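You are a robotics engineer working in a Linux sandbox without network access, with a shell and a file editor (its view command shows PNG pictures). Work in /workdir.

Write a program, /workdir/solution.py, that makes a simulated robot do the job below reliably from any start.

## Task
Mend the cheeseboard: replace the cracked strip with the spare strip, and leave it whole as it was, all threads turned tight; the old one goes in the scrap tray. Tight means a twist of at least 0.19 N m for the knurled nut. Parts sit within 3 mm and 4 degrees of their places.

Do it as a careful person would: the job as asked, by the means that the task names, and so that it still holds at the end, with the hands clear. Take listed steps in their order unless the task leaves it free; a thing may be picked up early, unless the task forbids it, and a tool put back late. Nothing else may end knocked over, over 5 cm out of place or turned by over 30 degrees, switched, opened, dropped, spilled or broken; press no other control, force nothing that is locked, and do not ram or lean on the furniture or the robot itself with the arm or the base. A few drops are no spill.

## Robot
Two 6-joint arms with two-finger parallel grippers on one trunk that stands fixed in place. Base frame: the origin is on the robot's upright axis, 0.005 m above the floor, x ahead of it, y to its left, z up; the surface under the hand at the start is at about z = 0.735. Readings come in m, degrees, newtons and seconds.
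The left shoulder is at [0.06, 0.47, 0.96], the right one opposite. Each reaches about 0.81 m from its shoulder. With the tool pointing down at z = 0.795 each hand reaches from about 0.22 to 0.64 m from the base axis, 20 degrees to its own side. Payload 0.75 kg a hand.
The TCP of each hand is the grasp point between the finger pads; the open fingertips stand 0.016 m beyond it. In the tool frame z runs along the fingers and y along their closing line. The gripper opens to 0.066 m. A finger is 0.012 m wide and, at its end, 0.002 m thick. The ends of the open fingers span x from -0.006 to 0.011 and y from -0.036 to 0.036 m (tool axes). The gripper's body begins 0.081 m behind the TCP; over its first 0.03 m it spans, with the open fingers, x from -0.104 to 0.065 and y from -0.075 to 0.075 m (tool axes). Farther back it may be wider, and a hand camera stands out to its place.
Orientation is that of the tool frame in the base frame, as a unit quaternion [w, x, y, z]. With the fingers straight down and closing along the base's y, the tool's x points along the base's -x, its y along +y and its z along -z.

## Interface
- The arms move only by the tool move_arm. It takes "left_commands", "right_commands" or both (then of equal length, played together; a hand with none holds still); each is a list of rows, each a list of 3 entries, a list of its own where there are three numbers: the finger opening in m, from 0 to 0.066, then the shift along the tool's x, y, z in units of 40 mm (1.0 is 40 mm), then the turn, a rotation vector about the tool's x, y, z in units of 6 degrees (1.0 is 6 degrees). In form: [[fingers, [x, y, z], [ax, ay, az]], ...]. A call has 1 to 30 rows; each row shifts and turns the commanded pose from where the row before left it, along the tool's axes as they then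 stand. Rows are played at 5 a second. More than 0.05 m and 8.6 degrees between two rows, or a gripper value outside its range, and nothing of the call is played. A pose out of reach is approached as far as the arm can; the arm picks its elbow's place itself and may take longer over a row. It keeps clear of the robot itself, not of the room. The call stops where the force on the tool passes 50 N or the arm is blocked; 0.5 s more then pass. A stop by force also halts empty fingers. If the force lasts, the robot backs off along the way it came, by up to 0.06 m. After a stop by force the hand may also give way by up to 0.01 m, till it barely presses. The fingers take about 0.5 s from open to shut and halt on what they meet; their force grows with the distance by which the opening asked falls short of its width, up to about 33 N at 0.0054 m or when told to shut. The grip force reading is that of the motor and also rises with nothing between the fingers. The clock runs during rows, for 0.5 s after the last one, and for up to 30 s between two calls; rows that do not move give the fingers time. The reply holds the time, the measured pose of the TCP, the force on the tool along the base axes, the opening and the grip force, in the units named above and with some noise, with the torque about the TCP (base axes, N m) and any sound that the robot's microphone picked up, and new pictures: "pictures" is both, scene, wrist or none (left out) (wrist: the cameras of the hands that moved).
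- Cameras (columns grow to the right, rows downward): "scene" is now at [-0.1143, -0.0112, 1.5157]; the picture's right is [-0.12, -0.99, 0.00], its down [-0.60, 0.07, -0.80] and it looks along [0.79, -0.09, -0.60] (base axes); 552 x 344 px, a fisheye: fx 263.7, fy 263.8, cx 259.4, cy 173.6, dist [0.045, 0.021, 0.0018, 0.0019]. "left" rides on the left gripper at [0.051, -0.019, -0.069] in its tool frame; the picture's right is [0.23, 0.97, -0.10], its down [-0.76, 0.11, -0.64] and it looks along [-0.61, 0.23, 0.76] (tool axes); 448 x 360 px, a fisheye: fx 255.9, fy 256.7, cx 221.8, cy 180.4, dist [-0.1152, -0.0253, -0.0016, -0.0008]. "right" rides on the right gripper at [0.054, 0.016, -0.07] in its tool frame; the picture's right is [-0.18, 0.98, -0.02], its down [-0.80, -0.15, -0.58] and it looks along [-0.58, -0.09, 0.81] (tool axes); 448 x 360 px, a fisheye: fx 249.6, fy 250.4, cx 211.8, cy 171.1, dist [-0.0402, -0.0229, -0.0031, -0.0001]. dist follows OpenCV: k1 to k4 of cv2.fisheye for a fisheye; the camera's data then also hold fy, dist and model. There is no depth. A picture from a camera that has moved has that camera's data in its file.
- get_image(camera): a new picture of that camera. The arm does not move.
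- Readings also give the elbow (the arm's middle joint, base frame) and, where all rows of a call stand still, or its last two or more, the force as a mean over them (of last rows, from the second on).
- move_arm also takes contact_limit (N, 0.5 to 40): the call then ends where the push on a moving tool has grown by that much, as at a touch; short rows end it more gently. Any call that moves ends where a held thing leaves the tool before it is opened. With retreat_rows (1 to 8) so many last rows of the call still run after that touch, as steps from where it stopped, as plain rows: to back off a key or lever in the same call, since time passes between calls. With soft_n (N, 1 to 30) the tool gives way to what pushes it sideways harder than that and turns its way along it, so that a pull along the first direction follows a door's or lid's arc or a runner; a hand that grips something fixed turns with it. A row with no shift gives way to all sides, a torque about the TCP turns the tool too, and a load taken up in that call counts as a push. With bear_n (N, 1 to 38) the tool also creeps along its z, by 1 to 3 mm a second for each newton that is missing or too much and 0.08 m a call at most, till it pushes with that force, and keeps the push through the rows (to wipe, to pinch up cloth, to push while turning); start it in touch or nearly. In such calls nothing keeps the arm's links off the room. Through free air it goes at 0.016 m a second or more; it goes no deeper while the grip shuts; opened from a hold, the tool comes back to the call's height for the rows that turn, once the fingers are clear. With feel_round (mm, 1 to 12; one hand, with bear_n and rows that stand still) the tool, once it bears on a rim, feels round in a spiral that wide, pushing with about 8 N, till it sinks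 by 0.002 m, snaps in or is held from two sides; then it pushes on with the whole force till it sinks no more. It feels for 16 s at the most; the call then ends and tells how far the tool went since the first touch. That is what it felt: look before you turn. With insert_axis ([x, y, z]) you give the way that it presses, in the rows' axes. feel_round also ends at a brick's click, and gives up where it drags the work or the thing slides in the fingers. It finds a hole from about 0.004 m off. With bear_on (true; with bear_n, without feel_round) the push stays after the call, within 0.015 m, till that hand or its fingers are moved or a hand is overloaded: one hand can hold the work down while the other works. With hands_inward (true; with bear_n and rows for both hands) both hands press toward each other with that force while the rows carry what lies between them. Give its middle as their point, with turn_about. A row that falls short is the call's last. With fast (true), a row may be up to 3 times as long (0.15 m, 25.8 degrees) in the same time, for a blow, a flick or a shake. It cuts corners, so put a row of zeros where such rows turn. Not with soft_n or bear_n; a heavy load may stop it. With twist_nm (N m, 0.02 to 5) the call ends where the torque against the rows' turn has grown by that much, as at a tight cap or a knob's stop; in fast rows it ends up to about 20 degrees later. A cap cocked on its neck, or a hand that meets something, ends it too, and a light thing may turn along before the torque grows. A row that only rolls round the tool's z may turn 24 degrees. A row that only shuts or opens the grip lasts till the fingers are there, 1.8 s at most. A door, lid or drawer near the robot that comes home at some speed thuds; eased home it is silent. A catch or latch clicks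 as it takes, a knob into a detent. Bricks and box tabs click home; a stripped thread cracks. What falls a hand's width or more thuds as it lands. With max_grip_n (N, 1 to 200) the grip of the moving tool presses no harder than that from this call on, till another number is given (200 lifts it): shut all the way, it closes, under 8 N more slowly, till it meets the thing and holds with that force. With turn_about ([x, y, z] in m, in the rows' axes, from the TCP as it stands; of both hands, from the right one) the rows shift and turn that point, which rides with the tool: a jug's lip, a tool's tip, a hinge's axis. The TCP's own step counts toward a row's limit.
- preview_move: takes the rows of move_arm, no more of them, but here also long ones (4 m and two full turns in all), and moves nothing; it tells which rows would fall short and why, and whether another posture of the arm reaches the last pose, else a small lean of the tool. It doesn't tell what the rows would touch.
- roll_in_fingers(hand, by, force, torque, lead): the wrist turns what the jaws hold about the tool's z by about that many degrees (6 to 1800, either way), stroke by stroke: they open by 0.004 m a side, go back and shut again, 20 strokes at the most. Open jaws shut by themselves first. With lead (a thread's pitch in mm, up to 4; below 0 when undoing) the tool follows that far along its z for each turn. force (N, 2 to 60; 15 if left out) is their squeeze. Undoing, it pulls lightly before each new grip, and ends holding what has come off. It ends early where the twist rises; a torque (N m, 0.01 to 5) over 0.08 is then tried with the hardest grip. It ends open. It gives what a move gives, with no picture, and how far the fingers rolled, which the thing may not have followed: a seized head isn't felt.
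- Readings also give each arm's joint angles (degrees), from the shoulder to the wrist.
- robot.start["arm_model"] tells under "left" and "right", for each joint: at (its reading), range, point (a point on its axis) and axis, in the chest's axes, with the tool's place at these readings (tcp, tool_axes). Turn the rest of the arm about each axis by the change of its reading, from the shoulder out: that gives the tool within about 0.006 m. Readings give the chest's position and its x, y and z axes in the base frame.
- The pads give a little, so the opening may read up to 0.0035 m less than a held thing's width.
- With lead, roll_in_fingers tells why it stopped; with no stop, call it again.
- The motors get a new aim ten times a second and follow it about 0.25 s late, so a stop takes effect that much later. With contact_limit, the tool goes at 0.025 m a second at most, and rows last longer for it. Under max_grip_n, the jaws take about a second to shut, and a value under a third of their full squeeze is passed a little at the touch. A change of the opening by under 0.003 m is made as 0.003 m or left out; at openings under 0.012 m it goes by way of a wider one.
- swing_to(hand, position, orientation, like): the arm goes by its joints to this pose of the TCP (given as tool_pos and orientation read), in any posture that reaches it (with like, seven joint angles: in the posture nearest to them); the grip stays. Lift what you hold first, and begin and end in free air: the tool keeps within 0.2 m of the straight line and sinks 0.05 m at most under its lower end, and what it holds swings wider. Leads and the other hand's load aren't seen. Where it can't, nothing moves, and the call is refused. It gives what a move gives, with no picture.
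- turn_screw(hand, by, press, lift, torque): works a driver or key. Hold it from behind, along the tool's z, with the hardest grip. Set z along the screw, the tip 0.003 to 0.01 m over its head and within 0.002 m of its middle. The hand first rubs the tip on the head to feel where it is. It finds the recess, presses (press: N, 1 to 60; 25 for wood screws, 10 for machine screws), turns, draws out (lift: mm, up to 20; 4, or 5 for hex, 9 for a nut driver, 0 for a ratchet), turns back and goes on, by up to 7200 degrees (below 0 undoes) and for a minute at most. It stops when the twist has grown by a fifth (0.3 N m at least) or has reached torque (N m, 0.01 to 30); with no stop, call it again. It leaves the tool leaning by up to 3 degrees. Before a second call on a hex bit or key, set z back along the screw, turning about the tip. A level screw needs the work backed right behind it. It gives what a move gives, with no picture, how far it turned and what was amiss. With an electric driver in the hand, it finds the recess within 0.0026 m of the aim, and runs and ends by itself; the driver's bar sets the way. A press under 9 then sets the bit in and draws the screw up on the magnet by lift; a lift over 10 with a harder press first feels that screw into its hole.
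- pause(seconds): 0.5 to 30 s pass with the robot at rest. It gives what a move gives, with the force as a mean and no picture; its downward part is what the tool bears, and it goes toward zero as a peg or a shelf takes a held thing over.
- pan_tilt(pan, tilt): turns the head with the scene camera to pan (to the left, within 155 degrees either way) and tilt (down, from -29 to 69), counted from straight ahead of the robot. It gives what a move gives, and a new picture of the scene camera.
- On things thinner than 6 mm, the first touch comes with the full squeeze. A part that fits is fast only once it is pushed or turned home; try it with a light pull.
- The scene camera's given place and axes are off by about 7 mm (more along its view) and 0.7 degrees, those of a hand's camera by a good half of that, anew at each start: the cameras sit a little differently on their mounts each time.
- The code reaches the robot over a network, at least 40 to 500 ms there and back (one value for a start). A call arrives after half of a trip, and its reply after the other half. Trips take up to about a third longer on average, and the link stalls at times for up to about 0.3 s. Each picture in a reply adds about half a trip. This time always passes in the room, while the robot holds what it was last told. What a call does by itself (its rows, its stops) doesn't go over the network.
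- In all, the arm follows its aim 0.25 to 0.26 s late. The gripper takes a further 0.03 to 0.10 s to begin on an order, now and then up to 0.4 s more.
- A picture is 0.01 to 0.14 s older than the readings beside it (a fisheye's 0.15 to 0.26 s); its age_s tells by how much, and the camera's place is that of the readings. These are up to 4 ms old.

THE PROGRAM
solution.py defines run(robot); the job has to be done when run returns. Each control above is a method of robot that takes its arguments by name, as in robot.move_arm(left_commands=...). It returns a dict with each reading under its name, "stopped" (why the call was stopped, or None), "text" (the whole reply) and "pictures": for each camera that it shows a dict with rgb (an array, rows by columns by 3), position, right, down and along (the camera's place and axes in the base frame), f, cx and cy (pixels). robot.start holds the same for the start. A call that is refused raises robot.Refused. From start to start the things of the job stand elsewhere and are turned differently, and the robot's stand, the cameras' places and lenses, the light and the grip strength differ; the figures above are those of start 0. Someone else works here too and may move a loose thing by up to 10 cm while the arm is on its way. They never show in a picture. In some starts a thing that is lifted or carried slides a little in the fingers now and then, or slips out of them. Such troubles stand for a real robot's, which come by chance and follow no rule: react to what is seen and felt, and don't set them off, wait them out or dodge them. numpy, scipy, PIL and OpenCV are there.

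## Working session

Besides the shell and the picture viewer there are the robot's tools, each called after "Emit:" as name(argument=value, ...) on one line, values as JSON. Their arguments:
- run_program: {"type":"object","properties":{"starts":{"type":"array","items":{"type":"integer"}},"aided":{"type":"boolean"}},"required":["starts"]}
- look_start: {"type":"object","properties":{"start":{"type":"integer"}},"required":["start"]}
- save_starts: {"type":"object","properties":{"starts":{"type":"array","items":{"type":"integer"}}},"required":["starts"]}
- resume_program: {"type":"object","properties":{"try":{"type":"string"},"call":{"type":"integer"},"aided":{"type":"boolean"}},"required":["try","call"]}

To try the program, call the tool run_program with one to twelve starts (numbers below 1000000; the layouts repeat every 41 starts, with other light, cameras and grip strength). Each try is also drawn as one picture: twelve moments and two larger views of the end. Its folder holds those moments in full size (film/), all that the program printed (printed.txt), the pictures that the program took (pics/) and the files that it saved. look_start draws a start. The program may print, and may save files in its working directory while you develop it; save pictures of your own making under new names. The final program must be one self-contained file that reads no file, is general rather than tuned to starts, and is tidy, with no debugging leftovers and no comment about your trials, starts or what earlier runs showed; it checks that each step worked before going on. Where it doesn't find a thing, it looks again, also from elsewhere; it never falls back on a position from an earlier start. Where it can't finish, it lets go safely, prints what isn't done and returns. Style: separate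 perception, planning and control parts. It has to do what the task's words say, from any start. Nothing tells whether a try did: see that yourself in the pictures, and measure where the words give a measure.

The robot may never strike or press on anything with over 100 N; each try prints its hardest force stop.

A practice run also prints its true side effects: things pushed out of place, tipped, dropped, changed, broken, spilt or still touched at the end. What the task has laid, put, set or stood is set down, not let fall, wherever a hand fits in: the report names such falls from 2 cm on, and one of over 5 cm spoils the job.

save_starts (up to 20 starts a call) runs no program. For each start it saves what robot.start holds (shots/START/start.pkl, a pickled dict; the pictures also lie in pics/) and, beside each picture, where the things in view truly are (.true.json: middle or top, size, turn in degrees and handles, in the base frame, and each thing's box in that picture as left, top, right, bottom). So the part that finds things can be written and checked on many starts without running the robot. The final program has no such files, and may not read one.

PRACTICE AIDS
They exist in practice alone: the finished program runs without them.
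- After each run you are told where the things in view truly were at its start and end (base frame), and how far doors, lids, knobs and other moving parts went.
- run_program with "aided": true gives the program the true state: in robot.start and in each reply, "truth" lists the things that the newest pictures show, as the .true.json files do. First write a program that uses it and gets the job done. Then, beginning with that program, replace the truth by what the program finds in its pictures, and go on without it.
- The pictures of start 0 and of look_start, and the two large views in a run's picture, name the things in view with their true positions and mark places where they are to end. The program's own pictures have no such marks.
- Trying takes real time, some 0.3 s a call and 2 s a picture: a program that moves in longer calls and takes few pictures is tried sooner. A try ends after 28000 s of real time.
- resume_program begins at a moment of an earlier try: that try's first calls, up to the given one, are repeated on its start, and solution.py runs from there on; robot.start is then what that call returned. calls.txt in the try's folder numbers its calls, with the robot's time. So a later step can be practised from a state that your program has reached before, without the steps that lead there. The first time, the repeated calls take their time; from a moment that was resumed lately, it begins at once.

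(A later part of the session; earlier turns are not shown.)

```bash
cd /workdir; cat src/a_geo.py; cat src/x_run.py
```

```text
"""Mend the cheeseboard: swap the cracked strip for the spare and tighten both nuts.

The file has five parts: geometry, perception, planning, control and the job itself.
Lengths are in metres and angles in radians unless a name says otherwise.
"""

import copy
import itertools

import cv2
import numpy as np
from scipy.spatial import cKDTree
from scipy.spatial.transform import Rotation

MM = 1e-3
DEG = np.pi / 180


class Trouble(Exception):
    """A step could not be done or could not be confirmed."""


# ======================================================================================
# Geometry
# ======================================================================================

def unit(v):
    v = np.asarray(v, float)
    return v / (np.linalg.norm(v, axis=-1, keepdims=True) + 1e-12)


def rot(vector):
    return cv2.Rodrigues(np.array(vector, float))[0]


def rotvec(R):
    return Rotation.from_matrix(R[:3, :3]).as_rotvec()


def pose(R=np.eye(3), p=(0, 0, 0)):
    T = np.eye(4)
    T[:3, :3], T[:3, 3] = R[:3, :3], p
    return T


def shift(x=0.0, y=0.0, z=0.0):
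    return pose(p=(x, y, z))


def turn(x=0.0, y=0.0, z=0.0):
    return pose(rot((x, y, z)))


def nudge(twist):
    return pose(rot(twist[3:]), twist[:3])


def inverse(T):
    return pose(T[:3, :3].T, -T[:3, :3].T @ T[:3, 3])


def apply(T, points):
    return np.asarray(points) @ T[:3, :3].T + T[:3, 3]


def heading(T):
    return np.arctan2(T[1, 0], T[0, 0])


def wrap(angle, period=2 * np.pi):
    return (angle + period / 2) % period - period / 2


def between(A, B, share):
    w = rotvec(A[:3, :3].T @ B[:3, :3])
    return pose(A[:3, :3] @ rot(w * share), A[:3, 3] + share * (B[:3, 3] - A[:3, 3]))


def apart(A, B):
    """Distance and angle between two poses."""
    D = inverse(A) @ B
    return np.linalg.norm(D[:3, 3]), np.linalg.norm(rotvec(D))


def read_pose(reply, side):
    w, x, y, z = reply[side + "_orientation"]
    return pose(Rotation.from_quat([x, y, z, w]).as_matrix(), reply[side + "_tool_pos"])


class Linkage:
    """An arm as swing, shoulder, elbow, forearm roll, wrist bend and tool roll."""

    LOW = np.array([-170, -85, 14, -170, 12, -172]) * DEG
    HIGH = np.array([170, 78, 160, 170, 122, 172]) * DEG

    def __init__(self, start, side):
        model = start["arm_model"][side]
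        joints = np.array([model["point"][i] for i in (1, 3, 5)] + [model["tcp"]])
        self.shoulder = joints[0] + start["chest position"]
        self.upper, self.fore, self.hand = np.linalg.norm(np.diff(joints, axis=0), axis=1)

    def frames(self, q):
        elbow = shift(*self.shoulder) @ turn(z=q[0]) @ turn(y=q[1]) @ shift(z=self.upper)
        wrist = elbow @ turn(y=q[2]) @ shift(z=self.fore) @ turn(z=q[3])
        return elbow, wrist, wrist @ turn(y=q[4]) @ shift(z=self.hand) @ turn(z=q[5])

    def forward(self, q):
        return self.frames(q)[2]

    def solve(self, T):
        """Joint angles with the elbow up and the wrist bent forward."""
        w = T[:3, 3] - self.hand * T[:3, 2] - self.shoulder
        a, b = self.upper, self.fore
        elbow = np.arccos(np.clip((w @ w - a * a - b * b) / (2 * a * b), -1, 1))
        lift = np.arctan2(np.hypot(w[0], w[1]), w[2]) - np.arctan2(b * np.sin(elbow), a + b * np.cos(elbow))
        swing = np.arctan2(w[1], w[0])
        R = (turn(z=swing) @ turn(y=lift + elbow))[:3, :3].T @ T[:3, :3]
        return np.array([swing, lift, elbow, np.arctan2(R[1, 2], R[0, 2]),
                         np.arccos(np.clip(R[2, 2], -1, 1)), np.arctan2(R[2, 1], -R[2, 0])])

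    def allows(self, q, margin=0.0):
        return bool(np.all(q > self.LOW + margin) and np.all(q < self.HIGH - margin))

    def loads(self, q):
        """Rough torque of the arm's own weight on each joint, in N m."""
        elbow, wrist, tool = self.frames(q)
        s, e, w = self.shoulder, elbow[:3, 3], wrist[:3, 3]
        hand = 9 * 0.08 * tool[:3, 2]
        fore = hand + 14 * (w - e)
        upper = fore + 25 * (e - s)
        axes = elbow[:3, 1], elbow[:3, 1], wrist[:3, 2], wrist[:3, 1]
        return np.array([0, *(a[1] * m[0] - a[0] * m[1] for a, m in zip(axes, (upper, fore, hand, hand))), 0])
from e_job import *
import sys, pickle, traceback, copy, base64, zlib, time
np.set_printoptions(precision=2,suppress=True,linewidth=220)
CHECK=None
OUT=[]
def say(*a): OUT.append(' '.join(f'{x:.2f}' if isinstance(x,float) else str(x) for x in a))
def v6(T): return np.r_[T[:3,3]*1000,rotvec(T)/DEG]
class Rec:
    def __init__(s,robot):
        s._r=robot; s.start=robot.start; s.Refused=robot.Refused; s.log=[('start',{},robot.start)]; s.base=0
    @property
    def n(s): return s.base+len(s.log)-1
    def __getattr__(s,n):
        def f(**k):
            r=getattr(s._r,n)(**k); s.log.append((n,k,r))
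            if r.get('stopped'): say('   STOP',s.n,r['stopped'])
            ex=[l for l in r['text'].split('\n') if not l.startswith(('left_','right_','chest','head','clock','taken','left joints allow','right joints allow'))]
            if any(ex): say('   TEXT',s.n,ex)
            return r
        return f
def overlay(W,pic,k=2):
    im=cv2.resize(pic.rgb[...,::-1],None,fx=k,fy=k,interpolation=cv2.INTER_CUBIC)
    o=W.outline(pic,W.known) if W.known else {}
    for j,(n,rows) in enumerate(o.items()):
        if len(rows):
            for u in W.drawn(pic,{n:rows})[1]: cv2.circle(im,tuple(int(round(a*16)) for a in (u+.5)*k-.5),16,[(0,255,0),(255,255,0),(255,0,255),(0,255,255)][j%4],-1,cv2.LINE_AA,4)
    return im
TN={'cradle':'board cradle','board':'rod strip','cracked':'cracked strip','spare':'spare strip','maple':'maple board strip','handle':'handle strip','near nut':'knurled nut','far nut':'knurled nut','mat':'repair parts board','tray':'scrap tray'}
def true_of(W,r,name):
    c=[t for t in r.get('truth') or [] if t['name']==TN[name] and 'centre' in t]
    p=W.pose(name)[:3,3]
    return min(c,key=lambda t:np.linalg.norm(p-t['centre'])) if c else None
def note(self,*a):
    r=self.reply; s=self.side; say(self.robot.n,*a,'| F',r[s+'_wrist_force'],r[s+'_ft_torque'],'w',round(r[s+'_grip_width']*1000,1))
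Hand.note=note
_take=World.take_in; CUR=[None]
def take_in(W,p,held,target=None):
    R=CUR[0]; r=R.log[-1][2]; n=R.n; t0=time.process_time()
    try: return _take(W,p,held,target)
    finally:
        dt=time.process_time()-t0
        sup=[(k,W.support(p,k)) for k in W.known if W.things[k].parent not in('board','cradle')]
        say(n,'t',round(r['clock']),f'look{p.camera[0]} {dt:.1f}s',target or '',' '.join(f'{k[:6]}:{v:.2f}' for k,v in sup if v==v),'| hold %s'%v6(inverse(W.pose(held))@W.pose(p.camera)@shift(*PINCH)@turn(x=np.pi)) if held else '')
        ex=[]
        for k in W.things:
            t=true_of(W,r,k)
            if t and k in HEIGHT:
                d=(W.middle(k)-t['centre'])/MM
                if np.abs(d).max()>9 or t['tilt']>1 or k==held: ex.append(f"{k} d{d.round()} tilt{t['tilt']} yaw{t['yaw']}")
        if ex: say('      truth',*ex)
        cv2.imwrite(f'o{n:03d}.jpg',overlay(W,p))
World.take_in=take_in
_find=World.find
def find(W,p,name,*a_,**k):
    a=W.middle(name); ok=_find(W,p,name,*a_,**k)
    cv2.imwrite(f'o{CUR[0].n:03d}.jpg',overlay(W,p))
    say('   find',p.camera,name,ok,'moved',(W.middle(name)-a)/MM,'yaw %.0f face %d'%(heading(W.pose(name))/DEG,W.face(name)),'support %.2f'%W.support(p,name) if ok else '','scale %.3f'%W.scale); return ok
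World.find=find
import builtins
def print(*a):
    say('PRINT',*a); builtins.print(*a)
    if str(a[0]).startswith('Trying'): say(' '.join(f'{x.name}:{x.lineno}' for x in traceback.extract_tb(sys.exc_info()[2])))
EV=[]; DEPTH_=[0]
def _rec(cls,name,args):
    f=getattr(cls,name)
    def g(s,*a,**k):
        if not DEPTH_[0] and CUR[0] is not None: EV.append((CUR[0].n,name,args(s,*a,**k)))
        DEPTH_[0]+=1
        try: return f(s,*a,**k)
        finally: DEPTH_[0]-=1
    setattr(cls,name,g)
_rec(World,'take_in',lambda s,p,h,t=None:(p.camera,h,t)); _rec(World,'search',lambda s,p,t:(p.camera,None,t)); _rec(World,'spot',lambda s,p:()); _rec(World,'lay',lambda s,n,*a:(n,)); _rec(World,'lose',lambda s,n:(n,))
_rec(World,'put_on_rods',lambda s,n,rise=None:(n,None if rise is None else rise-s.off_seat(n)[2])); _rec(Hand,'take_over',lambda s,n:(n,s.side))
def state(J):
    W=J.world
    return dict(W={k:v for k,v in W.__dict__.items() if k not in('things','links')},things={k:{a:b for a,b in t.__dict__.items() if a!='solids'} for k,t in W.things.items()},
      arms=[{k:v for k,v in a.__dict__.items() if k not in('robot','world','links','reply')} for a in (J.left,J.right)],J={k:v for k,v in J.__dict__.items() if k not in('robot','world','left','right')},n=J.robot.n)
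def restore(J,S):
    W=J.world; W.__dict__.update(S['W']); J.__dict__.update(S['J']); J.robot.base=S['n']
    for k,d in S['things'].items(): W.things[k]=Thing(k,d['parent'],d['anchor'],d['local']); W.things[k].__dict__.update(d)
    for a,d in zip((J.left,J.right),S['arms']): a.__dict__.update(d)
def experiment(J,i): return False
def run(robot):
    R=CUR[0]=Rec(robot); J=Job(R); first=0; checks={}
    try:
        if CHECK:
            first,S=pickle.loads(zlib.decompress(base64.b64decode(CHECK))); restore(J,S)
        for i,(f,*a) in enumerate(J.steps()):
            if i<first: continue
            checks[i]=pickle.dumps((i,state(J))); say('=== step',i,f.__name__,*a,'call',R.n,'t',R.log[-1][2].get('clock'))
            if experiment(J,i): break
            J.attempt(f,*a)
        else: J.withdraw()
        print('end',R.n)
    except Exception: say(traceback.format_exc()); print('step',i,traceback.format_exc().split('\n')[-2])
    finally:
        pickle.dump(R.log,open('log.pkl','wb')); pickle.dump(EV,open('events.pkl','wb')); pickle.dump(checks,open('checks.pkl','wb')); open('out.txt','w').write('\n'.join(OUT)+'\n')
```

```bash
cd /workdir; sed -n 1,430p src/b_see.py
```

```text
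from a_geo import *


# ======================================================================================
# Perception: shapes. All of them share one scale factor, which is estimated.
# ======================================================================================

LENGTH, THICKNESS = 220 * MM, 22 * MM
HEIGHT = {"cracked": 40 * MM, "spare": 40 * MM, "maple": 26 * MM, "handle": 44 * MM,
          "near nut": 15 * MM, "far nut": 15 * MM}
ROD_X, ROD_TOP, ROD_RADIUS = 75 * MM, 204.5 * MM, 3 * MM
NUT_RADIUS, PITCH, THREAD = 12.4 * MM, 1.04 * MM, 6.5 * MM
TIGHT = 0.19
MAT_HALF, MAT_TOP = 140 * MM, 9 * MM
TRAY_HALF, TRAY_RIM = (135 * MM, 60 * MM), 40 * MM
LEVEL = {"tray": 4 * MM, "cradle": 13 * MM, "mat": MAT_TOP, "bench": 0.0}
# The middle of each part's top in the whole board, whose x runs from the near to the far rod.
SEAT = {"cracked": (0, 0, 124 * MM), "spare": (0, 0, 124 * MM), "maple": (0, 0, 150 * MM),
        "handle": (0, 0, 194 * MM), "near nut": (-ROD_X, 0, 209 * MM), "far nut": (ROD_X, 0, 209 * MM)}


def segment(a, b, count):
    a, b = np.array(a, float), np.array(b, float)
    share = (np.arange(count) + 0.7) / (count + 0.4)
    return np.hstack([a + share[:, None] * (b - a), np.tile(unit(b - a), (count, 1))])


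def circle(x, z, radius, count):
    a = np.arange(count) * 2 * np.pi / count
    return np.c_[x + radius * np.cos(a), radius * np.sin(a), z + 0 * a, -np.sin(a), np.cos(a), 0 * a]


class Block:
    """A box. Its edges are rows of a point and a direction."""

    def __init__(self, low, high, step=4 * MM):
        self.low, self.high = np.array(low, float), np.array(high, float)
        ends = np.array([self.low, self.high])
        lines = []
        for axis in range(3):
            for corner in ((0, 0, 0), (0, 0, 1), (0, 1, 0), (0, 1, 1)):
                a = ends[np.roll(corner, axis), range(3)]
                span = self.high[axis] - self.low[axis]
                lines.append(segment(a, a + span * np.eye(3)[axis], max(1, int(span / step))))
        self.lines = np.vstack(lines)

    def edges(self, eye):
        return self.lines

    def hides(self, eye, points):
        ray = eye - points + 1e-12
        t0, t1 = (self.low + 1e-6 - points) / ray, (self.high - 1e-6 - points) / ray
        enter, leave = np.minimum(t0, t1).max(1), np.maximum(t0, t1).min(1)
        return (leave > np.maximum(enter, 0.01)) & (enter < 1)


class Basin(Block):
    """A box that is open on top, and so is taken to hide only its own edges."""

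    def edges(self, eye):
        return self.lines[~super().hides(eye, self.lines[:, :3])]

    def hides(self, eye, points):
        return np.zeros(len(points), bool)


class Drum:
    """An upright cylinder on the x axis."""

    def __init__(self, x, radius, low, high, count):
        self.x, self.radius, self.low, self.high = x, radius, low, high
        self.rim = circle(x, high, radius, count)

    def edges(self, eye):
        bearing = np.arctan2(eye[1], eye[0] - self.x)
        opening = np.arccos(min(1, self.radius / np.hypot(eye[1], eye[0] - self.x)))
        lines = [self.rim]
        for a in (bearing - opening, bearing + opening) if opening > 1 else ():
            x, y = self.x + self.radius * np.cos(a), self.radius * np.sin(a)
            lines.append(segment((x, y, self.low), (x, y, self.high), int((self.high - self.low) / (4 * MM))))
        return np.vstack(lines)

    def hides(self, eye, points):
        ray, p = eye - points + 1e-12, points[:, :2] - (self.x, 0)
        a, b = (ray[:, :2] ** 2).sum(1), (p * ray[:, :2]).sum(1)
        square = b * b - a * ((p * p).sum(1) - (self.radius - 1e-5) ** 2)
        root = np.sqrt(np.maximum(square, 0))
        t0, t1 = (self.low - points[:, 2]) / ray[:, 2], (self.high - 1e-6 - points[:, 2]) / ray[:, 2]
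        enter = np.maximum((-b - root) / a, np.minimum(t0, t1))
        leave = np.minimum((-b + root) / a, np.maximum(t0, t1))
        return (square > 0) & (leave > np.maximum(enter, 0.005)) & (enter < 1)


class Marks:
    """Edges that hide nothing, such as the rim of a bore."""

    def __init__(self, *lines):
        self.lines = np.vstack(lines)

    def edges(self, eye):
        return self.lines

    def hides(self, eye, points):
        return np.zeros(len(points), bool)


def slab(half_x, half_y, low, high, step=4 * MM):
    return Block((-half_x, -half_y, low), (half_x, half_y, high), step)


def shape_of(name):
    """The solids of a thing. Loose parts have their origin on top, the rest on the bench."""
    if name.endswith("nut"):
        return [Drum(0, NUT_RADIUS, -10 * MM, 0, 36), Marks(circle(0, 0, 3.25 * MM, 12))]
    if name in HEIGHT:
        return [slab(LENGTH / 2, THICKNESS / 2, -HEIGHT[name], 0),
                Marks(*(circle(x, 0, 3.9 * MM, 12) for x in (-ROD_X, ROD_X)))]
    if name == "board":
        levels = np.array([14, 44, 58, 84]) * MM
        return ([slab(LENGTH / 2, THICKNESS / 2, a, b, 6 * MM) for a, b in zip(levels, levels[1:])]
                + [Drum(x, ROD_RADIUS, levels[-1], ROD_TOP - MM, 10) for x in (-ROD_X, ROD_X)])
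    if name == "cradle":
        rails = (((-100, 12, 14), (100, 27.3, 32)), ((-100, -27.3, 14), (100, -12, 32)),
                 ((111, -26.3, 14), (124, 26.3, 33)), ((-124, -26.3, 14), (-111, 26.3, 33)))
        return ([slab(130.5 * MM, 58.3 * MM, 2 * MM, 11.5 * MM, 6 * MM)]
                + [Block(np.array(a) * MM, np.array(b) * MM, 12 * MM) for a, b in rails])
    if name == "mat":
        return [slab(MAT_HALF, MAT_HALF, 0, MAT_TOP, 10 * MM)]
    return [Basin(*bounds_of(name), 5 * MM)]


def bounds_of(name):
    """Two corners of a box round a thing."""
    x, y, z = {"board": (LENGTH / 2, THICKNESS / 2, ROD_TOP), "cradle": (131 * MM, 59 * MM, 33 * MM),
               "mat": (MAT_HALF, MAT_HALF, MAT_TOP), "tray": (*TRAY_HALF, TRAY_RIM)
               }.get(name, (NUT_RADIUS, NUT_RADIUS, 0) if name.endswith("nut") else (LENGTH / 2, THICKNESS / 2, 0))
    return np.array([(-x, -y, -HEIGHT.get(name, 0)), (x, y, z)])


def size_of(name, face=0):
    """Length, width and height of a part that has rolled over by so many quarter turns."""
    return np.ptp(bounds_of(name), axis=0)[[0, 2, 1] if face % 2 else [0, 1, 2]]


def lying(name, face, scale):
    """The pose of a resting thing over the point of the ground under its middle."""
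    if name not in HEIGHT:
        return np.eye(4)
    return shift(z=size_of(name, face)[2] * scale / 2) @ turn(x=face * np.pi / 2) @ shift(z=HEIGHT[name] * scale / 2)


# Corners of a finger in the tool's frame, with y counted from half the opening.
FINGER = np.array([[0.8, -0.1, 16], [10.2, -0.1, 16], [10.2, 2.5, 16], [18.6, 19.9, -25], [-23, 6.4, -50],
                   [22, 27, -42], [24, 60, -50], [24, 60, -85], [-28, 8, -85], [-28, 8, -64],
                   [26, 6, -50]]) * MM
OWN_BASE = Block((-0.3, -0.7, 0.74), (0.165, 0.7, 0.835), 1.0)


def finger_corners(opening):
    return [(FINGER + (0, opening / 2, 0)) * (1, sign, 1) for sign in (-1, 1)]


def finger_edges(opening):
    return np.vstack([segment(c[i], c[j], count) for c in finger_corners(opening)
                      for i, j, count in ((0, 4, 20), (0, 1, 3), (2, 3, 16))])


# ======================================================================================
# Perception: pictures
# ======================================================================================

def sample(image, uv):
    """Values of an image at an array of pixel places."""
    grid = uv.reshape(len(uv), -1, 2).astype(np.float32)
    return cv2.remap(image, grid, None, cv2.INTER_LINEAR).reshape(uv.shape[:-1] + image.shape[2:])


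def doubled(normal):
    """Pixel directions with their angle doubled, so that opposite ones are alike."""
    return np.c_[normal[:, 0] ** 2 - normal[:, 1] ** 2, 2 * normal[:, 0] * normal[:, 1]]


def balanced(normal):
    """Weighted edge directions, in which the few short edges of a long thing count for more."""
    wanted = doubled(normal)
    weight = 1 / (np.maximum(wanted @ wanted.T, 0).mean(1) + 0.15)
    return wanted * (weight / weight.sum())[:, None]


class Picture:
    """One fisheye picture with its lens data."""

    def __init__(self, camera, data):
        self.camera, self.rgb = camera, data["rgb"]
        self.focal = np.array([data["f"], data["fy"]])
        self.centre = np.array([data["cx"], data["cy"]])
        self.dist = np.array(data["dist"])
        axes = np.array([data["right"], data["down"], data["along"]]).T
        self.stated = pose(Rotation.from_matrix(axes).as_matrix(), data["position"])
        gain = 200 / max(np.percentile(self.rgb.max(2), 85), 40)
        self.smooth = cv2.GaussianBlur(self.rgb.astype(np.float32) * np.float32(gain), (0, 0), 0.7)
        lit = (cv2.blur(self.rgb.max(2), (15, 15)) > 10).astype(np.float32)
        self.usable = cv2.erode(lit, np.ones((21, 21)))
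        self.usable[:4] = self.usable[-4:] = self.usable[:, :4] = self.usable[:, -4:] = 0

    def project(self, points):
        """Pixel places of points given in the camera's frame."""
        radius = np.hypot(points[..., 0], points[..., 1]) + 1e-12
        angle = np.arctan2(radius, points[..., 2])
        bend = np.polyval([*self.dist[::-1], 1], np.minimum(angle, 1.15) ** 2)
        return points[..., :2] * (angle * bend / radius)[..., None] * self.focal + self.centre

    def shows(self, uv):
        return sample(self.usable, uv) > 0.99

    def rays(self):
        """The line of sight of every second pixel."""
        rows, columns = np.mgrid[0.5:self.rgb.shape[0]:2, 0.5:self.rgb.shape[1]:2]
        flat = (np.dstack([columns, rows]) - self.centre) / self.focal
        angles = np.linspace(0, 1.5, 200)
        radii = angles * np.polyval([*self.dist[::-1], 1], np.minimum(angles, 1.15) ** 2)
        angle = np.interp(np.linalg.norm(flat, axis=2), radii, angles)[..., None]
        return np.dstack([unit(flat) * np.sin(angle), np.cos(angle)])

    def covered_by(self, solids):
        """A mask of what some solids cover. Each comes with the way from the camera's frame into its own."""
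        rays = self.rays()
        mask = np.zeros(rays.shape[:2], np.uint8)
        for back, solid in solids:
            mask |= solid.hides(back[:3, 3], apply(back, 2 * rays.reshape(-1, 3))).reshape(mask.shape)
        return cv2.dilate(cv2.resize(mask, self.usable.shape[::-1]), np.ones((7, 7))) > 0

    def mask_fingers(self, tool_in_camera, opening):
        mask = np.zeros(self.usable.shape, np.uint8)
        share = np.linspace(0, 1, 9)[:, None, None, None]
        for corners in finger_corners(opening):
            for group in ((0, 1, 2, 3, 4, 5, 10), (4, 5, 6, 7, 8, 9, 10)):
                c = corners[list(group)]
                filled = (c[None, :, None] * share + c[None, None] * (1 - share)).reshape(-1, 3)
                uv = self.project(apply(tool_in_camera, filled))
                cv2.fillConvexPoly(mask, cv2.convexHull(uv.round().astype(np.int32)), 1)
        self.usable[cv2.dilate(mask, np.ones((7, 7))) > 0] = 0

    def likeness(self, name, bench):
        """Where the colour suits a thing, given some pixel places that mostly show the bench.

        The tray is red, wood and brass are warm, and the mat is pale and cooler than the bench.
        """
        red, green, blue = cv2.split(cv2.blur(self.smooth, (3, 3)) + 3)
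        if name == "tray":
            return red > 1.7 * green
        if name != "mat":
            return (red > 1.25 * blue) & (red < 2.2 * green)
        warmth = red * red / (green * blue)
        usual = np.percentile(sample(warmth, bench), 65) if len(bench) else 0
        return (warmth < max(0.7 * usual, 1.28)) & (green > 80)

    def edge_field(self):
        """Edge direction at each pixel, as a doubled angle with a length of up to one."""
        gx, gy = (cv2.Sobel(self.smooth, cv2.CV_32F, *d) / 8 for d in ((1, 0), (0, 1)))
        field = np.dstack([(gx * gx - gy * gy).sum(2), 2 * (gx * gy).sum(2)])
        return field * (self.usable / (np.linalg.norm(field, axis=2) + 100))[..., None]

    def warps(self, uv, normal):
        """Smooth shifts of edges by one pixel: the errors that neighbouring edge points have in common."""
        knots = np.mgrid[0:self.rgb.shape[1] + 1:88, 0:self.rgb.shape[0] + 1:86].reshape(2, -1).T
        shares = unit(np.exp(-((uv[:, None] - knots) ** 2).sum(2) / 88 ** 2))
        return (shares[:, :, None] * normal[:, None]).reshape(len(uv), -1)

    def edges_near(self, uv, normal, reach):
        """Offsets along each normal at which the colour changes most, and the size of that change."""
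        steps = np.arange(-reach - 1, reach + 1.01, 0.5)
        line = uv[:, None] + steps[:, None] * normal[:, None]
        along = (normal[:, ::-1] * (1, -1))[:, None]
        profile = np.mean([sample(self.smooth, line + k * along) for k in (-1.5, -0.5, 0.5, 1.5)], axis=0)
        change = np.linalg.norm(profile[:, 2:] - profile[:, :-2], axis=2)
        a, b, c = change[:, :-2], change[:, 1:-1], change[:, 2:]
        peak = (b > a) & (b >= c) & (b > 4) & self.shows(line[:, 2:-2])
        offset = steps[2:-2] + 0.25 * (a - c) / np.minimum(a - 2 * b + c, -1e-6)
        return np.where(peak, offset, 99), np.where(peak, b, 0)


# ======================================================================================
# Perception: the estimate of where everything is
# ======================================================================================

def spread(xy=0.0, z=0.0, tilt=0.0, yaw=0.0):
    """Standard deviations of a pose, from millimetres and degrees."""
    return np.array([xy * MM, xy * MM, z * MM, tilt * DEG, tilt * DEG, yaw * DEG]) + 1e-7


class Thing:
    """A rigid thing. It hangs from a parent frame by a scaled anchor and a fixed pose."""

    def __init__(self, name, parent, anchor, local):
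        self.solids = shape_of(name)
        self.parent, self.anchor, self.local = parent, np.array(anchor, float), local


class Filter:
    """A Kalman filter over the things' poses and the errors of the arms and cameras.

    Each picture is taken in by drawing the things' edges onto the edges found in it.
    """

    WOBBLE = spread(0.7, 0.7, 0.13, 0.1)
    EDGE_NOISE, SHARED_NOISE = 0.8, 0.5

    def __init__(self, start):
        self.mean, self.cov, self.index = np.zeros(0), np.zeros((0, 0)), {}
        self.things, self.links, self.mount, self.q, self.q_seen, self.opening = {}, {}, {}, {}, {}, {}
        self.lost = set()
        self.assume("scale", [1], [0.05])
        self.assume("bench", [0.74], [0.008])
        self.assume("scene lens", np.zeros(6), spread(6, 10, 0.7, 0.7))
        for side in ("left", "right"):
            self.links[side] = Linkage(start, side)
            self.mount[side] = inverse(read_pose(start, side)) @ Picture(side, start["pictures"][side]).stated
            self.assume(side + " zero", np.zeros(6), np.array([1.5, 1, 1.2, 2.7, 2.5, 2]) * DEG)
            self.assume(side + " sag", np.zeros(6), np.array([1e-4, 0.05, 0.12, 0.4, 0.4, 1e-4]) * DEG)
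            self.assume(side + " tool", (-2 * MM, 0, 0), np.full(3, 0.3 * MM))
            self.assume(side + " wobble", np.zeros(6), self.WOBBLE)
            self.assume(side + " lens", np.zeros(6), spread(2.5, 6, 0.3, 0.3))
            self.tie_fingertips(side)
        self.read(start)
        self.q_seen = dict(self.q)

    def __getitem__(self, name):
        return self.mean[self.index[name]]

    @property
    def scale(self):
        return self["scale"][0]

    def assume(self, name, mean, sd):
        """Set a block of the state afresh."""
        if name not in self.index:
            self.index[name] = len(self.mean) + np.arange(len(mean))
            self.mean = np.pad(self.mean, (0, len(mean)))
            self.cov = np.pad(self.cov, (0, len(mean)))
        i = self.index[name]
        self.mean[i] = mean
        self.cov[i] = self.cov[:, i] = 0
        self.loosen(name, sd)

    def loosen(self, name, sd):
        i = self.index[name]
        self.cov[i, i] += np.square(sd)

    def tie_fingertips(self, side):
        """Whatever the errors of an arm's joints, its fingertips are within millimetres of where they are read."""
        links = self.links[side]
        point = np.array([0.38, links.shoulder[1] / 2, 0.85])
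        self.q[side] = links.solve(shift(*point) @ turn(y=np.pi))
        twists = self.twists(side)
        slope = twists[:3] + np.cross(twists[3:].T, point).T
        shared = slope @ self.cov
        self.cov = self.cov - shared.T @ np.linalg.solve(shared @ slope.T + np.eye(3) * (4 * MM) ** 2, shared)

    def put(self, name, parent, local, sd, anchor=(0, 0, 0)):
        self.things[name] = Thing(name, parent, anchor, local)
        self.assume(name, np.zeros(6), sd)
        self.lost.discard(name)

    def group(self, name):
        """A thing and all that rides on it."""
        return [name] + [rider for other, thing in self.things.items() if thing.parent == name
                         for rider in self.group(other)]

    @property
    def known(self):
        missing = {rider for name in self.lost for rider in self.group(name)}
        return [name for name in self.things if name not in missing]

    def fork(self):
        """A copy on which a guess can be tried."""
        other = copy.copy(self)
        other.__dict__ = {key: copy.copy(value) for key, value in vars(self).items()}
        return other

    def adopt(self, other):
        vars(self).update(vars(other))

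    def read(self, reply):
        for side, links in self.links.items():
            self.q[side] = links.solve(read_pose(reply, side))
            self.opening[side] = reply[side + "_grip_width"]

    def tool_at(self, side, q):
        """Where the tool truly is when its joints read q."""
        links = self.links[side]
        true = links.forward(q + self[side + " zero"] + self[side + " sag"] * links.loads(q))
        return true @ shift(*self[side + " tool"]) @ nudge(self[side + " wobble"])

    def joints_for(self, side, T):
        """The joint readings at which the tool truly is at T."""
        links = self.links[side]
        q = links.solve(T @ inverse(shift(*self[side + " tool"]) @ nudge(self[side + " wobble"]))) - self[side + " zero"]
        return q - self[side + " sag"] * links.loads(q - self[side + " sag"] * links.loads(q))

    def pose(self, name):
        if name == "bench":
            return shift(z=self["bench"][0])
        if name in self.links:
            return self.tool_at(name, self.q[name])
        if name.endswith("lens"):
            camera = name.split()[0]
            holder = self.pose(camera) if camera in self.links else np.eye(4)
            return holder @ self.mount[camera] @ nudge(self[name])
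        thing = self.things[name]
        return self.pose(thing.parent) @ shift(*thing.anchor * self.scale) @ thing.local @ nudge(self[name])

    def sized(self, name):
        return self.pose(name) @ np.diag([self.scale] * 3 + [1])

    def blocks_of(self, name):
        if name in self.links:
            return [name + part for part in (" zero", " sag", " tool", " wobble")]
        if name in self.things:
            return [name, "scale"] + self.blocks_of(self.things[name].parent)
        camera = name.split()[0]
        return [name] + (self.blocks_of(camera) if camera in self.links else [])

    def twists(self, name):
        """How a frame moves with each entry of the state, as twists in the base frame."""
        out, back = np.zeros((6, len(self.mean))), inverse(self.pose(name))
        for i in np.unique(np.concatenate([self.index[b] for b in self.blocks_of(name)])):
            self.mean[i] += 1e-6
            D = self.pose(name) @ back
            self.mean[i] -= 1e-6
```

```bash
cd /workdir; sed -n 430,822p src/b_see.py
```

```text
            self.mean[i] -= 1e-6
            out[:, i] = np.array([*D[:3, 3], D[2, 1], D[0, 2], D[1, 0]]) / 1e-6
        return out

    def outline(self, picture, names):
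        """For each named thing, those of its edge points that the picture can show unmixed."""
        lens = self.pose(picture.camera + " lens")
        things = {name: self.things[name] for name in self.known}
        frames = {name: inverse(lens) @ self.sized(name) for name in things}
        backs = {name: np.linalg.inv(T) for name, T in frames.items()}
        edges = [np.vstack([s.edges(backs[name][:3, 3]) for s in thing.solids])
                 for name, thing in things.items()]
        owner = np.repeat(list(things), [len(e) for e in edges])
        points = np.vstack([apply(T, e[:, :3]) for T, e in zip(frames.values(), edges)])
        ways = unit(np.vstack([e[:, 3:] @ T[:3, :3].T for T, e in zip(frames.values(), edges)]))
        uv = picture.project(points)
        slant = np.linalg.norm(np.cross(ways, unit(points)), axis=1)
        keep = np.flatnonzero(picture.shows(uv) & (points[:, 2] > 0.01) & (slant > 0.25))
        for name, thing in things.items():
            for solid in thing.solids:
                keep = keep[~solid.hides(backs[name][:3, 3], apply(backs[name], points[keep]))]
        points, ways, uv = points[keep], ways[keep], uv[keep]
        along = unit(picture.project(points + 1e-4 * ways) - uv)
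        i, j = cKDTree(uv).query_pairs(7, output_type="ndarray").T
        gap = uv[j] - uv[i]
        mixed = ((np.abs(gap[:, 0] * along[i, 1] - gap[:, 1] * along[i, 0]) < 2.2)
                 & (np.abs((along[i] * along[j]).sum(1)) > 0.9)
                 & (np.linalg.norm(np.cross(points[j] - points[i], ways[i]), axis=1) > 13 * MM))
        keep = np.delete(keep, np.r_[i[mixed], j[mixed]])
        rows = np.vstack(edges)
        return {name: rows[keep[owner[keep] == name]] for name in names}

    def drawn(self, picture, outline):
        """Base frame points, pixel places and pixel normals of an outline."""
        back = inverse(self.pose(picture.camera + " lens"))
        points, ways = [], []
        for name, rows in outline.items():
            T = self.pose(name)
            points.append(apply(T, rows[:, :3] * (self.scale if name in self.things else 1)))
            ways.append(rows[:, 3:] @ T[:3, :3].T)
        points, ways = np.vstack(points), np.vstack(ways)
        uv = picture.project(apply(back, points))
        along = unit(picture.project(apply(back, points + 1e-4 * ways)) - uv)
        return points, uv, along[:, ::-1] * (-1, 1)

    def slopes(self, picture, outline):
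        """How each outline point moves in the picture with each entry of the state."""
        lens = picture.camera + " lens"
        back, lens_twists = inverse(self.pose(lens)), self.twists(lens)
        points, uv, _ = self.drawn(picture, outline)
        per_metre = np.stack([picture.project(apply(back, points + 1e-6 * e)) - uv for e in np.eye(3)], 2) / 1e-6
        per_twist = np.concatenate([per_metre, np.cross(points[:, None], per_metre)], 2)
        out, first = [], 0
        for name, rows in outline.items():
            own = slice(first, first + len(rows))
            first += len(rows)
            out.append(per_twist[own] @ (self.twists(name) - lens_twists))
            if name in self.things:
                growth = rows[:, :3] @ self.pose(name)[:3, :3].T
                out[-1][:, :, self.index["scale"][0]] += (per_metre[own] * growth[:, None]).sum(2)
        return np.vstack(out)

    def root(self):
        """A matrix that turns unit normal draws into likely errors of the state."""
        values, vectors = np.linalg.eigh(self.cov)
        return (vectors * np.sqrt(np.maximum(values, 0)))[:, values > 1e-13]

    def rough_fit(self, picture, outline, root, wide):
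        """Search the likely errors at random for the one that lays the outline on most edges."""
        _, uv, normal = self.drawn(picture, outline)
        moves = self.slopes(picture, outline) @ root
        some = slice(None, None, max(1, len(uv) // 160))
        uv, normal, moves = uv[some], normal[some], moves[some]
        _, sizes, modes = np.linalg.svd(np.einsum("nk,nkm->nm", normal, moves), full_matrices=False)
        sizes = sizes / np.sqrt(len(uv))
        if sizes[0] < 1.5:
            return np.zeros(root.shape[1])
        modes, sizes = modes[sizes > 0.5], sizes[sizes > 0.5]
        moves = (moves @ modes.T).reshape(-1, len(modes))
        wanted = doubled(normal).ravel()
        field = picture.edge_field()
        fields = [cv2.GaussianBlur(field, (0, 0), b) * b for b in np.geomspace(np.clip(sizes[0] / 3, 1, 4), 1, 9)]
        random, results = np.random.default_rng(0), []
        for wide in (False, True, True, True) if wide else (False,):
            middle, cov = np.zeros(len(modes)), np.diag(np.where(wide, 1.5, np.minimum(1.5, (2 / sizes) ** 2)))
            for blurred in fields if wide else fields[-4:]:
                draws = random.multivariate_normal(middle, cov, 700)
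                found = sample(blurred, uv + (draws @ moves.T).reshape(len(draws), -1, 2))
                score = found.reshape(len(draws), -1) @ wanted / len(uv) - 0.003 * (draws ** 2).sum(1)
                best = draws[np.argsort(-score)[:30]]
                middle, cov = best.mean(0), np.atleast_2d(np.cov(best.T)) * 1.4
            results.append((score.max(), middle))
        return max(results, key=lambda r: r[0])[1] @ modes

    def fit(self, picture, outline_of, wide=True):
        """Update the state from one picture."""
        prior, root = self.mean.copy(), self.root()
        outline = outline_of()
        if sum(map(len, outline.values())) < 10:
            return
        error, count = self.rough_fit(picture, outline, root, wide), root.shape[1]
        for gates in ((4, 4, 3, 3, 2, 2), (2, 1.5, 1.5, 1.2, 1.2)):
            self.mean = prior + root @ error
            outline = max(outline_of(), outline, key=lambda o: sum(map(len, o.values())) >= 10)
            _, uv, normal = self.drawn(picture, outline)
            slope = np.einsum("nk,nkm->nm", normal, self.slopes(picture, outline)) @ root
            slope = np.hstack([slope, self.SHARED_NOISE * picture.warps(uv, normal)])
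            offsets, sizes = picture.edges_near(uv, normal, 2 * gates[0])
            origin = error = np.pad(error, (0, slope.shape[1] - count))
            rows = np.arange(len(uv))
            for gate in gates:
                miss = offsets - (slope @ (error - origin))[:, None]
                choice = (np.sqrt(sizes) * np.exp(-0.5 * (miss / gate) ** 2)).argmax(1)
                miss, size = miss[rows, choice], sizes[rows, choice]
                weight = size ** 2 / (size ** 2 + 100) / (1 + (miss / (0.6 * gate)) ** 2) ** 2 / self.EDGE_NOISE ** 2
                stiffness = slope.T * weight @ slope + np.eye(len(error))
                error = error + np.linalg.solve(stiffness, slope.T * weight @ miss - error)
            error = error[:count]
        self.mean = prior + root @ error
        self.cov = root @ np.linalg.inv(stiffness)[:count, :count] @ root.T

    def fit_fingers(self, picture):
        """Find how a hand's camera sits from the outline of its own fingers."""
        side = picture.camera
        rows = finger_edges(self.opening[side])

        def outline_of():
            return {side: rows[picture.shows(self.drawn(picture, {side: rows})[1])]}

        self.fit(picture, outline_of)

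    def admit(self, picture):
        """Make a new picture ready for use."""
        camera = picture.camera
        if camera in self.links:
            self.fade_wobble(camera)
            picture.mask_fingers(inverse(self.pose(camera + " lens")) @ self.pose(camera), self.opening[camera])
        else:
            self.mount[camera] = picture.stated
        picture.usable[picture.covered_by([(self.pose(camera + " lens"), OWN_BASE)])] = 0

    def fade_wobble(self, side):
        """An arm's unexplained error is renewed as the arm travels."""
        kept = np.exp(-np.linalg.norm(self.q[side] - self.q_seen[side]) / 1.0 - 0.01)
        i = self.index[side + " wobble"]
        self.mean[i] *= kept
        self.cov[i] *= kept
        self.cov[:, i] *= kept
        self.loosen(side + " wobble", self.WOBBLE * np.sqrt(1 - kept ** 2))
        self.loosen(side + " zero", np.full(6, 0.05 * DEG) * np.sqrt(1 - kept ** 2))
        self.q_seen[side] = self.q[side]

    def observe(self, picture, names=None, wide=True):
        if self.known:
            self.fit(picture, lambda: self.outline(picture, names or self.known), wide)

    def support(self, picture, name, least=25):
        """How well a picture bears out the edges of a thing and its riders, up to one; nan if too few are in view."""
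        outline = self.outline(picture, self.group(name))
        if sum(map(len, outline.values())) < least:
            return np.nan
        _, uv, normal = self.drawn(picture, outline)
        found = sample(picture.edge_field(), uv[:, None] + np.array([-0.7, 0, 0.7])[:, None] * normal[:, None])
        return (found.mean(1) * balanced(normal)).sum()


class World(Filter):
    """The bench with the things of the job, and the search for those whose place isn't known."""

    LOOSE = "tray", "cradle", "spare", "mat"
    TILE = 0.16
    SLIDE = np.array([1 * MM, 0.05 * MM, 1 * MM, 0.3 * DEG, 1 * DEG, 0.2 * DEG])
    SURE, FAIR, POOR = 0.48, 0.35, 0.22

    def __init__(self, start):
        super().__init__(start)
        for name in self.LOOSE:
            self.put(name, "bench", turn(z=-np.pi / 2), spread())
        self.put("board", "cradle", np.eye(4), spread(0.3, 0.2, 0.05, 0.1))
        for name in ("cracked", "maple", "handle", "near nut", "far nut"):
            self.put(name, "board", np.eye(4), spread(0.2, 0.5 if name.endswith("nut") else 0.2, 0, 0.1), SEAT[name])
        self.lost, self.fallen, self.trusted = set(self.LOOSE), set(), set()

    def seat(self, name):
        return self.pose("board") @ shift(*np.array(SEAT[name]) * self.scale)

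    def off_seat(self, name):
        return (inverse(self.seat(name)) @ self.pose(name))[:3, 3]

    def middle(self, name):
        return apply(self.pose(name), bounds_of(name).mean(0) * self.scale)

    def face(self, name):
        """By how many quarter turns a part has rolled over."""
        T = self.pose(name)
        return int(round(np.arctan2(T[2, 1], T[2, 2]) / (np.pi / 2))) % 4

    def place(self, name):
        return self.middle(name), heading(self.pose(name)), self.face(name)

    def ground(self, point):
        """What lies under a point."""
        for name in LEVEL:
            if name == "bench" or np.all(
                    np.abs(apply(inverse(self.pose(name)), point)[:2]) < bounds_of(name)[1, :2] * self.scale):
                return name

    def is_fitted(self, name):
        return self.things[name].parent == "board"

    def overlap(self, name):
        """How far a part has to rise from its seat to leave the rods."""
        return (ROD_TOP - SEAT[name][2] + HEIGHT[name]) * self.scale

    def lay(self, name, point, yaw, face, sd):
        """Note that a thing rests with its middle over a point. Its x axis is taken to point rightward."""
        level = LEVEL[self.ground(point)] if name in HEIGHT else 0.0
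        if np.sin(yaw) > 0:
            yaw, face = yaw + np.pi, -face
        self.put(name, "bench", shift(*point[:2]) @ turn(z=yaw) @ lying(name, face, self.scale),
                 sd[[0, 2, 1, 3, 5, 4]] if face % 2 else sd, (0, 0, level))

    def put_on_rods(self, name, rise=0.0):
        sd = spread(0.1, 0.5) if name.endswith("nut") else spread(0.6, 0.3, 0.05, 0.4)
        self.put(name, "board", shift(z=np.clip(rise, 0, THREAD * self.scale)), sd, SEAT[name])

    def lose(self, name, last=None):
        """Note that all that is known of a thing is roughly where it was."""
        self.lay(name, *(last or self).place(name), spread(15, 0, 0, 4))
        self.lost.add(name)

    def template(self, name, eye):
        """The edges of a thing and its riders that show from a point in its frame."""
        frames = {rider: inverse(self.pose(name)) @ self.sized(rider) for rider in self.group(name)}
        solids = [(T, np.linalg.inv(T), solid) for rider, T in frames.items() for solid in self.things[rider].solids]
        edges = [(T, solid.edges(apply(back, eye))) for T, back, solid in solids]
        rows = np.vstack([np.hstack([apply(T, e[:, :3]), e[:, 3:] @ T[:3, :3].T]) for T, e in edges])
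        rows = rows[::1 + len(rows) // 330]
        for _, back, solid in solids:
            rows = rows[~solid.hides(apply(back, eye), apply(back, rows[:, :3]))]
        return rows

    def colour_map(self, picture, name):
        """How well each pixel suits a thing's colour, and which pixels no other part covers."""
        back = inverse(self.pose(picture.camera + " lens"))
        free = ~picture.covered_by((np.linalg.inv(back @ self.sized(other)), solid) for other in self.known
                                   if other not in LEVEL for solid in self.things[other].solids)
        bench = picture.project(apply(back @ self.pose("bench"), np.mgrid[0.25:0.6:0.02, -0.3:0.6:0.02, :1].reshape(3, -1).T))
        suits = picture.likeness(name, bench[picture.shows(bench)])
        return np.where(free * picture.usable, suits, 0.5).astype(np.float32), free

    def candidates(self, picture, name, tiles):
        """Places at which a thing's edges and colour suit the picture, the best first, with the colour's share."""
        back, blur = inverse(self.pose(picture.camera + " lens")), 1.5 if picture.camera == "scene" else 2.5
        colours, free = self.colour_map(picture, name)
        field = cv2.GaussianBlur(picture.edge_field() * free[..., None], (0, 0), blur) * blur
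        span, found = 45 if name in ("cradle", "mat") else 90, []
        for tile, face in itertools.product(tiles, (0, 1) if name in self.fallen else (self.face(name),)):
            middle = np.array([*tile, self["bench"][0] + (MAT_TOP / 2 if name in HEIGHT else 0)])
            step = 1.3 * blur * np.linalg.norm(apply(back, middle)) / picture.focal[0]
            grid = np.arange(-self.TILE / 2, self.TILE / 2, max(step, 3 * MM))
            shifts = np.array(list(itertools.product(grid, grid, [0])))
            moves = (shifts @ back[:3, :3].T)[:, None]
            for yaw in (np.arange(-span, span, 180 if name.endswith("nut") and face == 0 else 3) - 89) * DEG:
                T = back @ shift(*middle) @ turn(z=yaw) @ lying(name, face, self.scale)
                rows = self.template(name, inverse(T)[:3, 3])
                points = apply(T, rows[:, :3])
                inner = 0.85 * points[::1 + len(points) // 24] + 0.15 * points.mean(0)
                colour = sample(colours, picture.project(inner + moves)).mean(1)
                some = np.flatnonzero(colour > (0.55 if name in ("mat", "tray") else 0.3))
                if len(some):
                    along = unit(picture.project(points + 1e-4 * rows[:, 3:] @ T[:3, :3].T) - picture.project(points))
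                    edges = sample(field, picture.project(points + moves[some])).reshape(len(some), -1)
                    weight = colour[some] ** (2 if name == "mat" else 0.5)
                    score = edges @ balanced(along[:, ::-1] * (-1, 1)).ravel() * weight
                    best = score.argmax()
                    found.append((score[best], weight[best], middle + shifts[some[best]], yaw, face))
        found.sort(key=lambda entry: -entry[0])
        return [entry[1:] for entry in found[:5] if entry[0] > 0.75 * found[0][0]]

    def guesses(self, picture, name, tiles):
        """Copies of the estimate with a lost thing in one likely place each, and how much each is favoured."""
        if name in self.fallen and np.linalg.norm(self.off_seat(name)[:2]) < 10 * MM:
            trial = self.fork()
            trial.put_on_rods(name, THREAD * name.endswith("nut"))
            yield trial, 1.0
        places = self.candidates(picture, name, tiles)
        most = max((place[0] for place in places), default=1.0)
        if picture.camera != "scene":
            places.append((0.9 * most, *self.place(name)))
        for weight, *place in places:
            trial = self.fork()
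            trial.lay(name, *place, spread(10, 3, 1, 2) if name in HEIGHT else spread(20, 0, 0, 3))
            yield trial, weight / most

    def find(self, picture, name, tiles):
        """Search some tiles of the bench for a lost thing; tell whether the picture shows it."""
        best, winner = 0.0, None
        for trial, favour in self.guesses(picture, name, tiles):
            trial.observe(picture, trial.group(name), wide=picture.camera != "scene")
            in_view = picture.shows(trial.drawn(picture, {name: Block(*bounds_of(name)).lines})[1]).mean()
            support = trial.support(picture, name) * min(1, 2 * in_view)
            if support > self.FAIR and support * favour > best:
                best, winner = support * favour, trial
        if winner:
            self.adopt(winner)
        return winner is not None

    def spot(self, picture):
        """Search a picture of the whole bench for the lost things; tell which ones now have a rough place.

        The mat hardly shows from so far away, so it is taken to be somewhere under the spare strip.
        """
        trial = self.fork()
        trial.admit(picture)
        trial.observe(picture)
        tiles = list(itertools.product(np.arange(0.27, 0.65, self.TILE), np.arange(-0.42, 0.6, self.TILE)))
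        spotted = [name for name in self.things if name in self.lost - {"mat"} and trial.find(picture, name, tiles)]
        if "mat" in self.lost and "spare" in spotted:
            trial.lay("mat", *trial.place("spare")[:2], 0, spread())
            spotted.append("mat")
        for name in spotted:
            self.lose(name, trial)
        return spotted

    def search(self, picture, name):
        """Search a hand's picture for a lost thing round its last place; tell whether it was found."""
        self.admit(picture)
        last = self.middle(name)[:2]
        if not self.find(picture, name, last + np.array(list(itertools.product((-0.5, 0.5), repeat=2))) * self.TILE):
            return False
        if np.linalg.norm(self.middle(name)[:2] - last) < 5 * MM:
            self.trusted.add(name)
        return True

    def drift(self):
        """Allow for the small shifts that any loose thing may have made since the last picture."""
        self.loosen("scale", [0.0005])
        self.loosen("bench", [0.1 * MM])
        self.loosen("board", np.array([0.4 * MM, 0.4 * MM, 0, 0.08 * DEG, 0, 0.2 * DEG]))
        for name, thing in self.things.items():
            if thing.parent == "bench":
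                self.loosen(name, spread(0.3, 0, 0, 0.07))
            elif thing.parent in self.links:
                self.loosen(name, self.SLIDE)

    def likeliest(self, picture, held):
        """The estimate after a picture, with a larger slide of the held part if that explains it better."""
        plain, slid = self.fork(), self.fork()
        plain.observe(picture)
        if held is None:
            return plain
        slid.loosen(held, 5 * self.SLIDE)
        slid.observe(picture, [held])
        slid.observe(picture)
        return slid if slid.support(picture, held) > plain.support(picture, held) + 0.05 else plain

    def rise_under_pull(self, picture, name):
        """How far a held nut is above its seat, in a picture in which the board may hang from it."""
        trial = self.fork()
        trial.loosen("board", spread(0.7, 4, 1.3, 0.3))
        trial.admit(picture)
        trial.observe(picture)
        return trial.off_seat(name)[2]

    def is_borne_out(self, picture, name, needed):
        """Whether a picture shows a thing in its place or, as is then noted, just beside it."""
        if not self.support(picture, name, 45) < needed:
            return True
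        trial = self.fork()
        trial.lay(name, *self.place(name), spread(4, 2, 0.5, 1.5) if name in HEIGHT else spread(4, 0, 0, 1.5))
        trial.observe(picture, trial.group(name))
        if trial.support(picture, name) > max(self.SURE, self.support(picture, name) + 0.1):
            self.adopt(trial)
            return True
        return name in self.trusted

    def take_in(self, picture, held, targets=None):
        """Take in a hand's picture.

        Given a list of targets, make sure that these are in their places and nothing near by is plainly gone.
        """
        self.admit(picture)
        self.drift()
        trial, hand = self.likeliest(picture, held), self.pose(picture.camera)[:2, 3]
        near = [name for name in self.known if targets is not None and self.things[name].parent == "bench"
                and (name in targets or np.linalg.norm(self.middle(name)[:2] - hand) < 0.16)]
        gone = [name for name in near if not trial.is_borne_out(picture, name, self.SURE if name in targets else self.POOR)]
        for name in gone:
            self.lose(name)
        if gone:
            raise Trouble(f"the {gone[0]} is not seen in its place")
        self.adopt(trial)
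```

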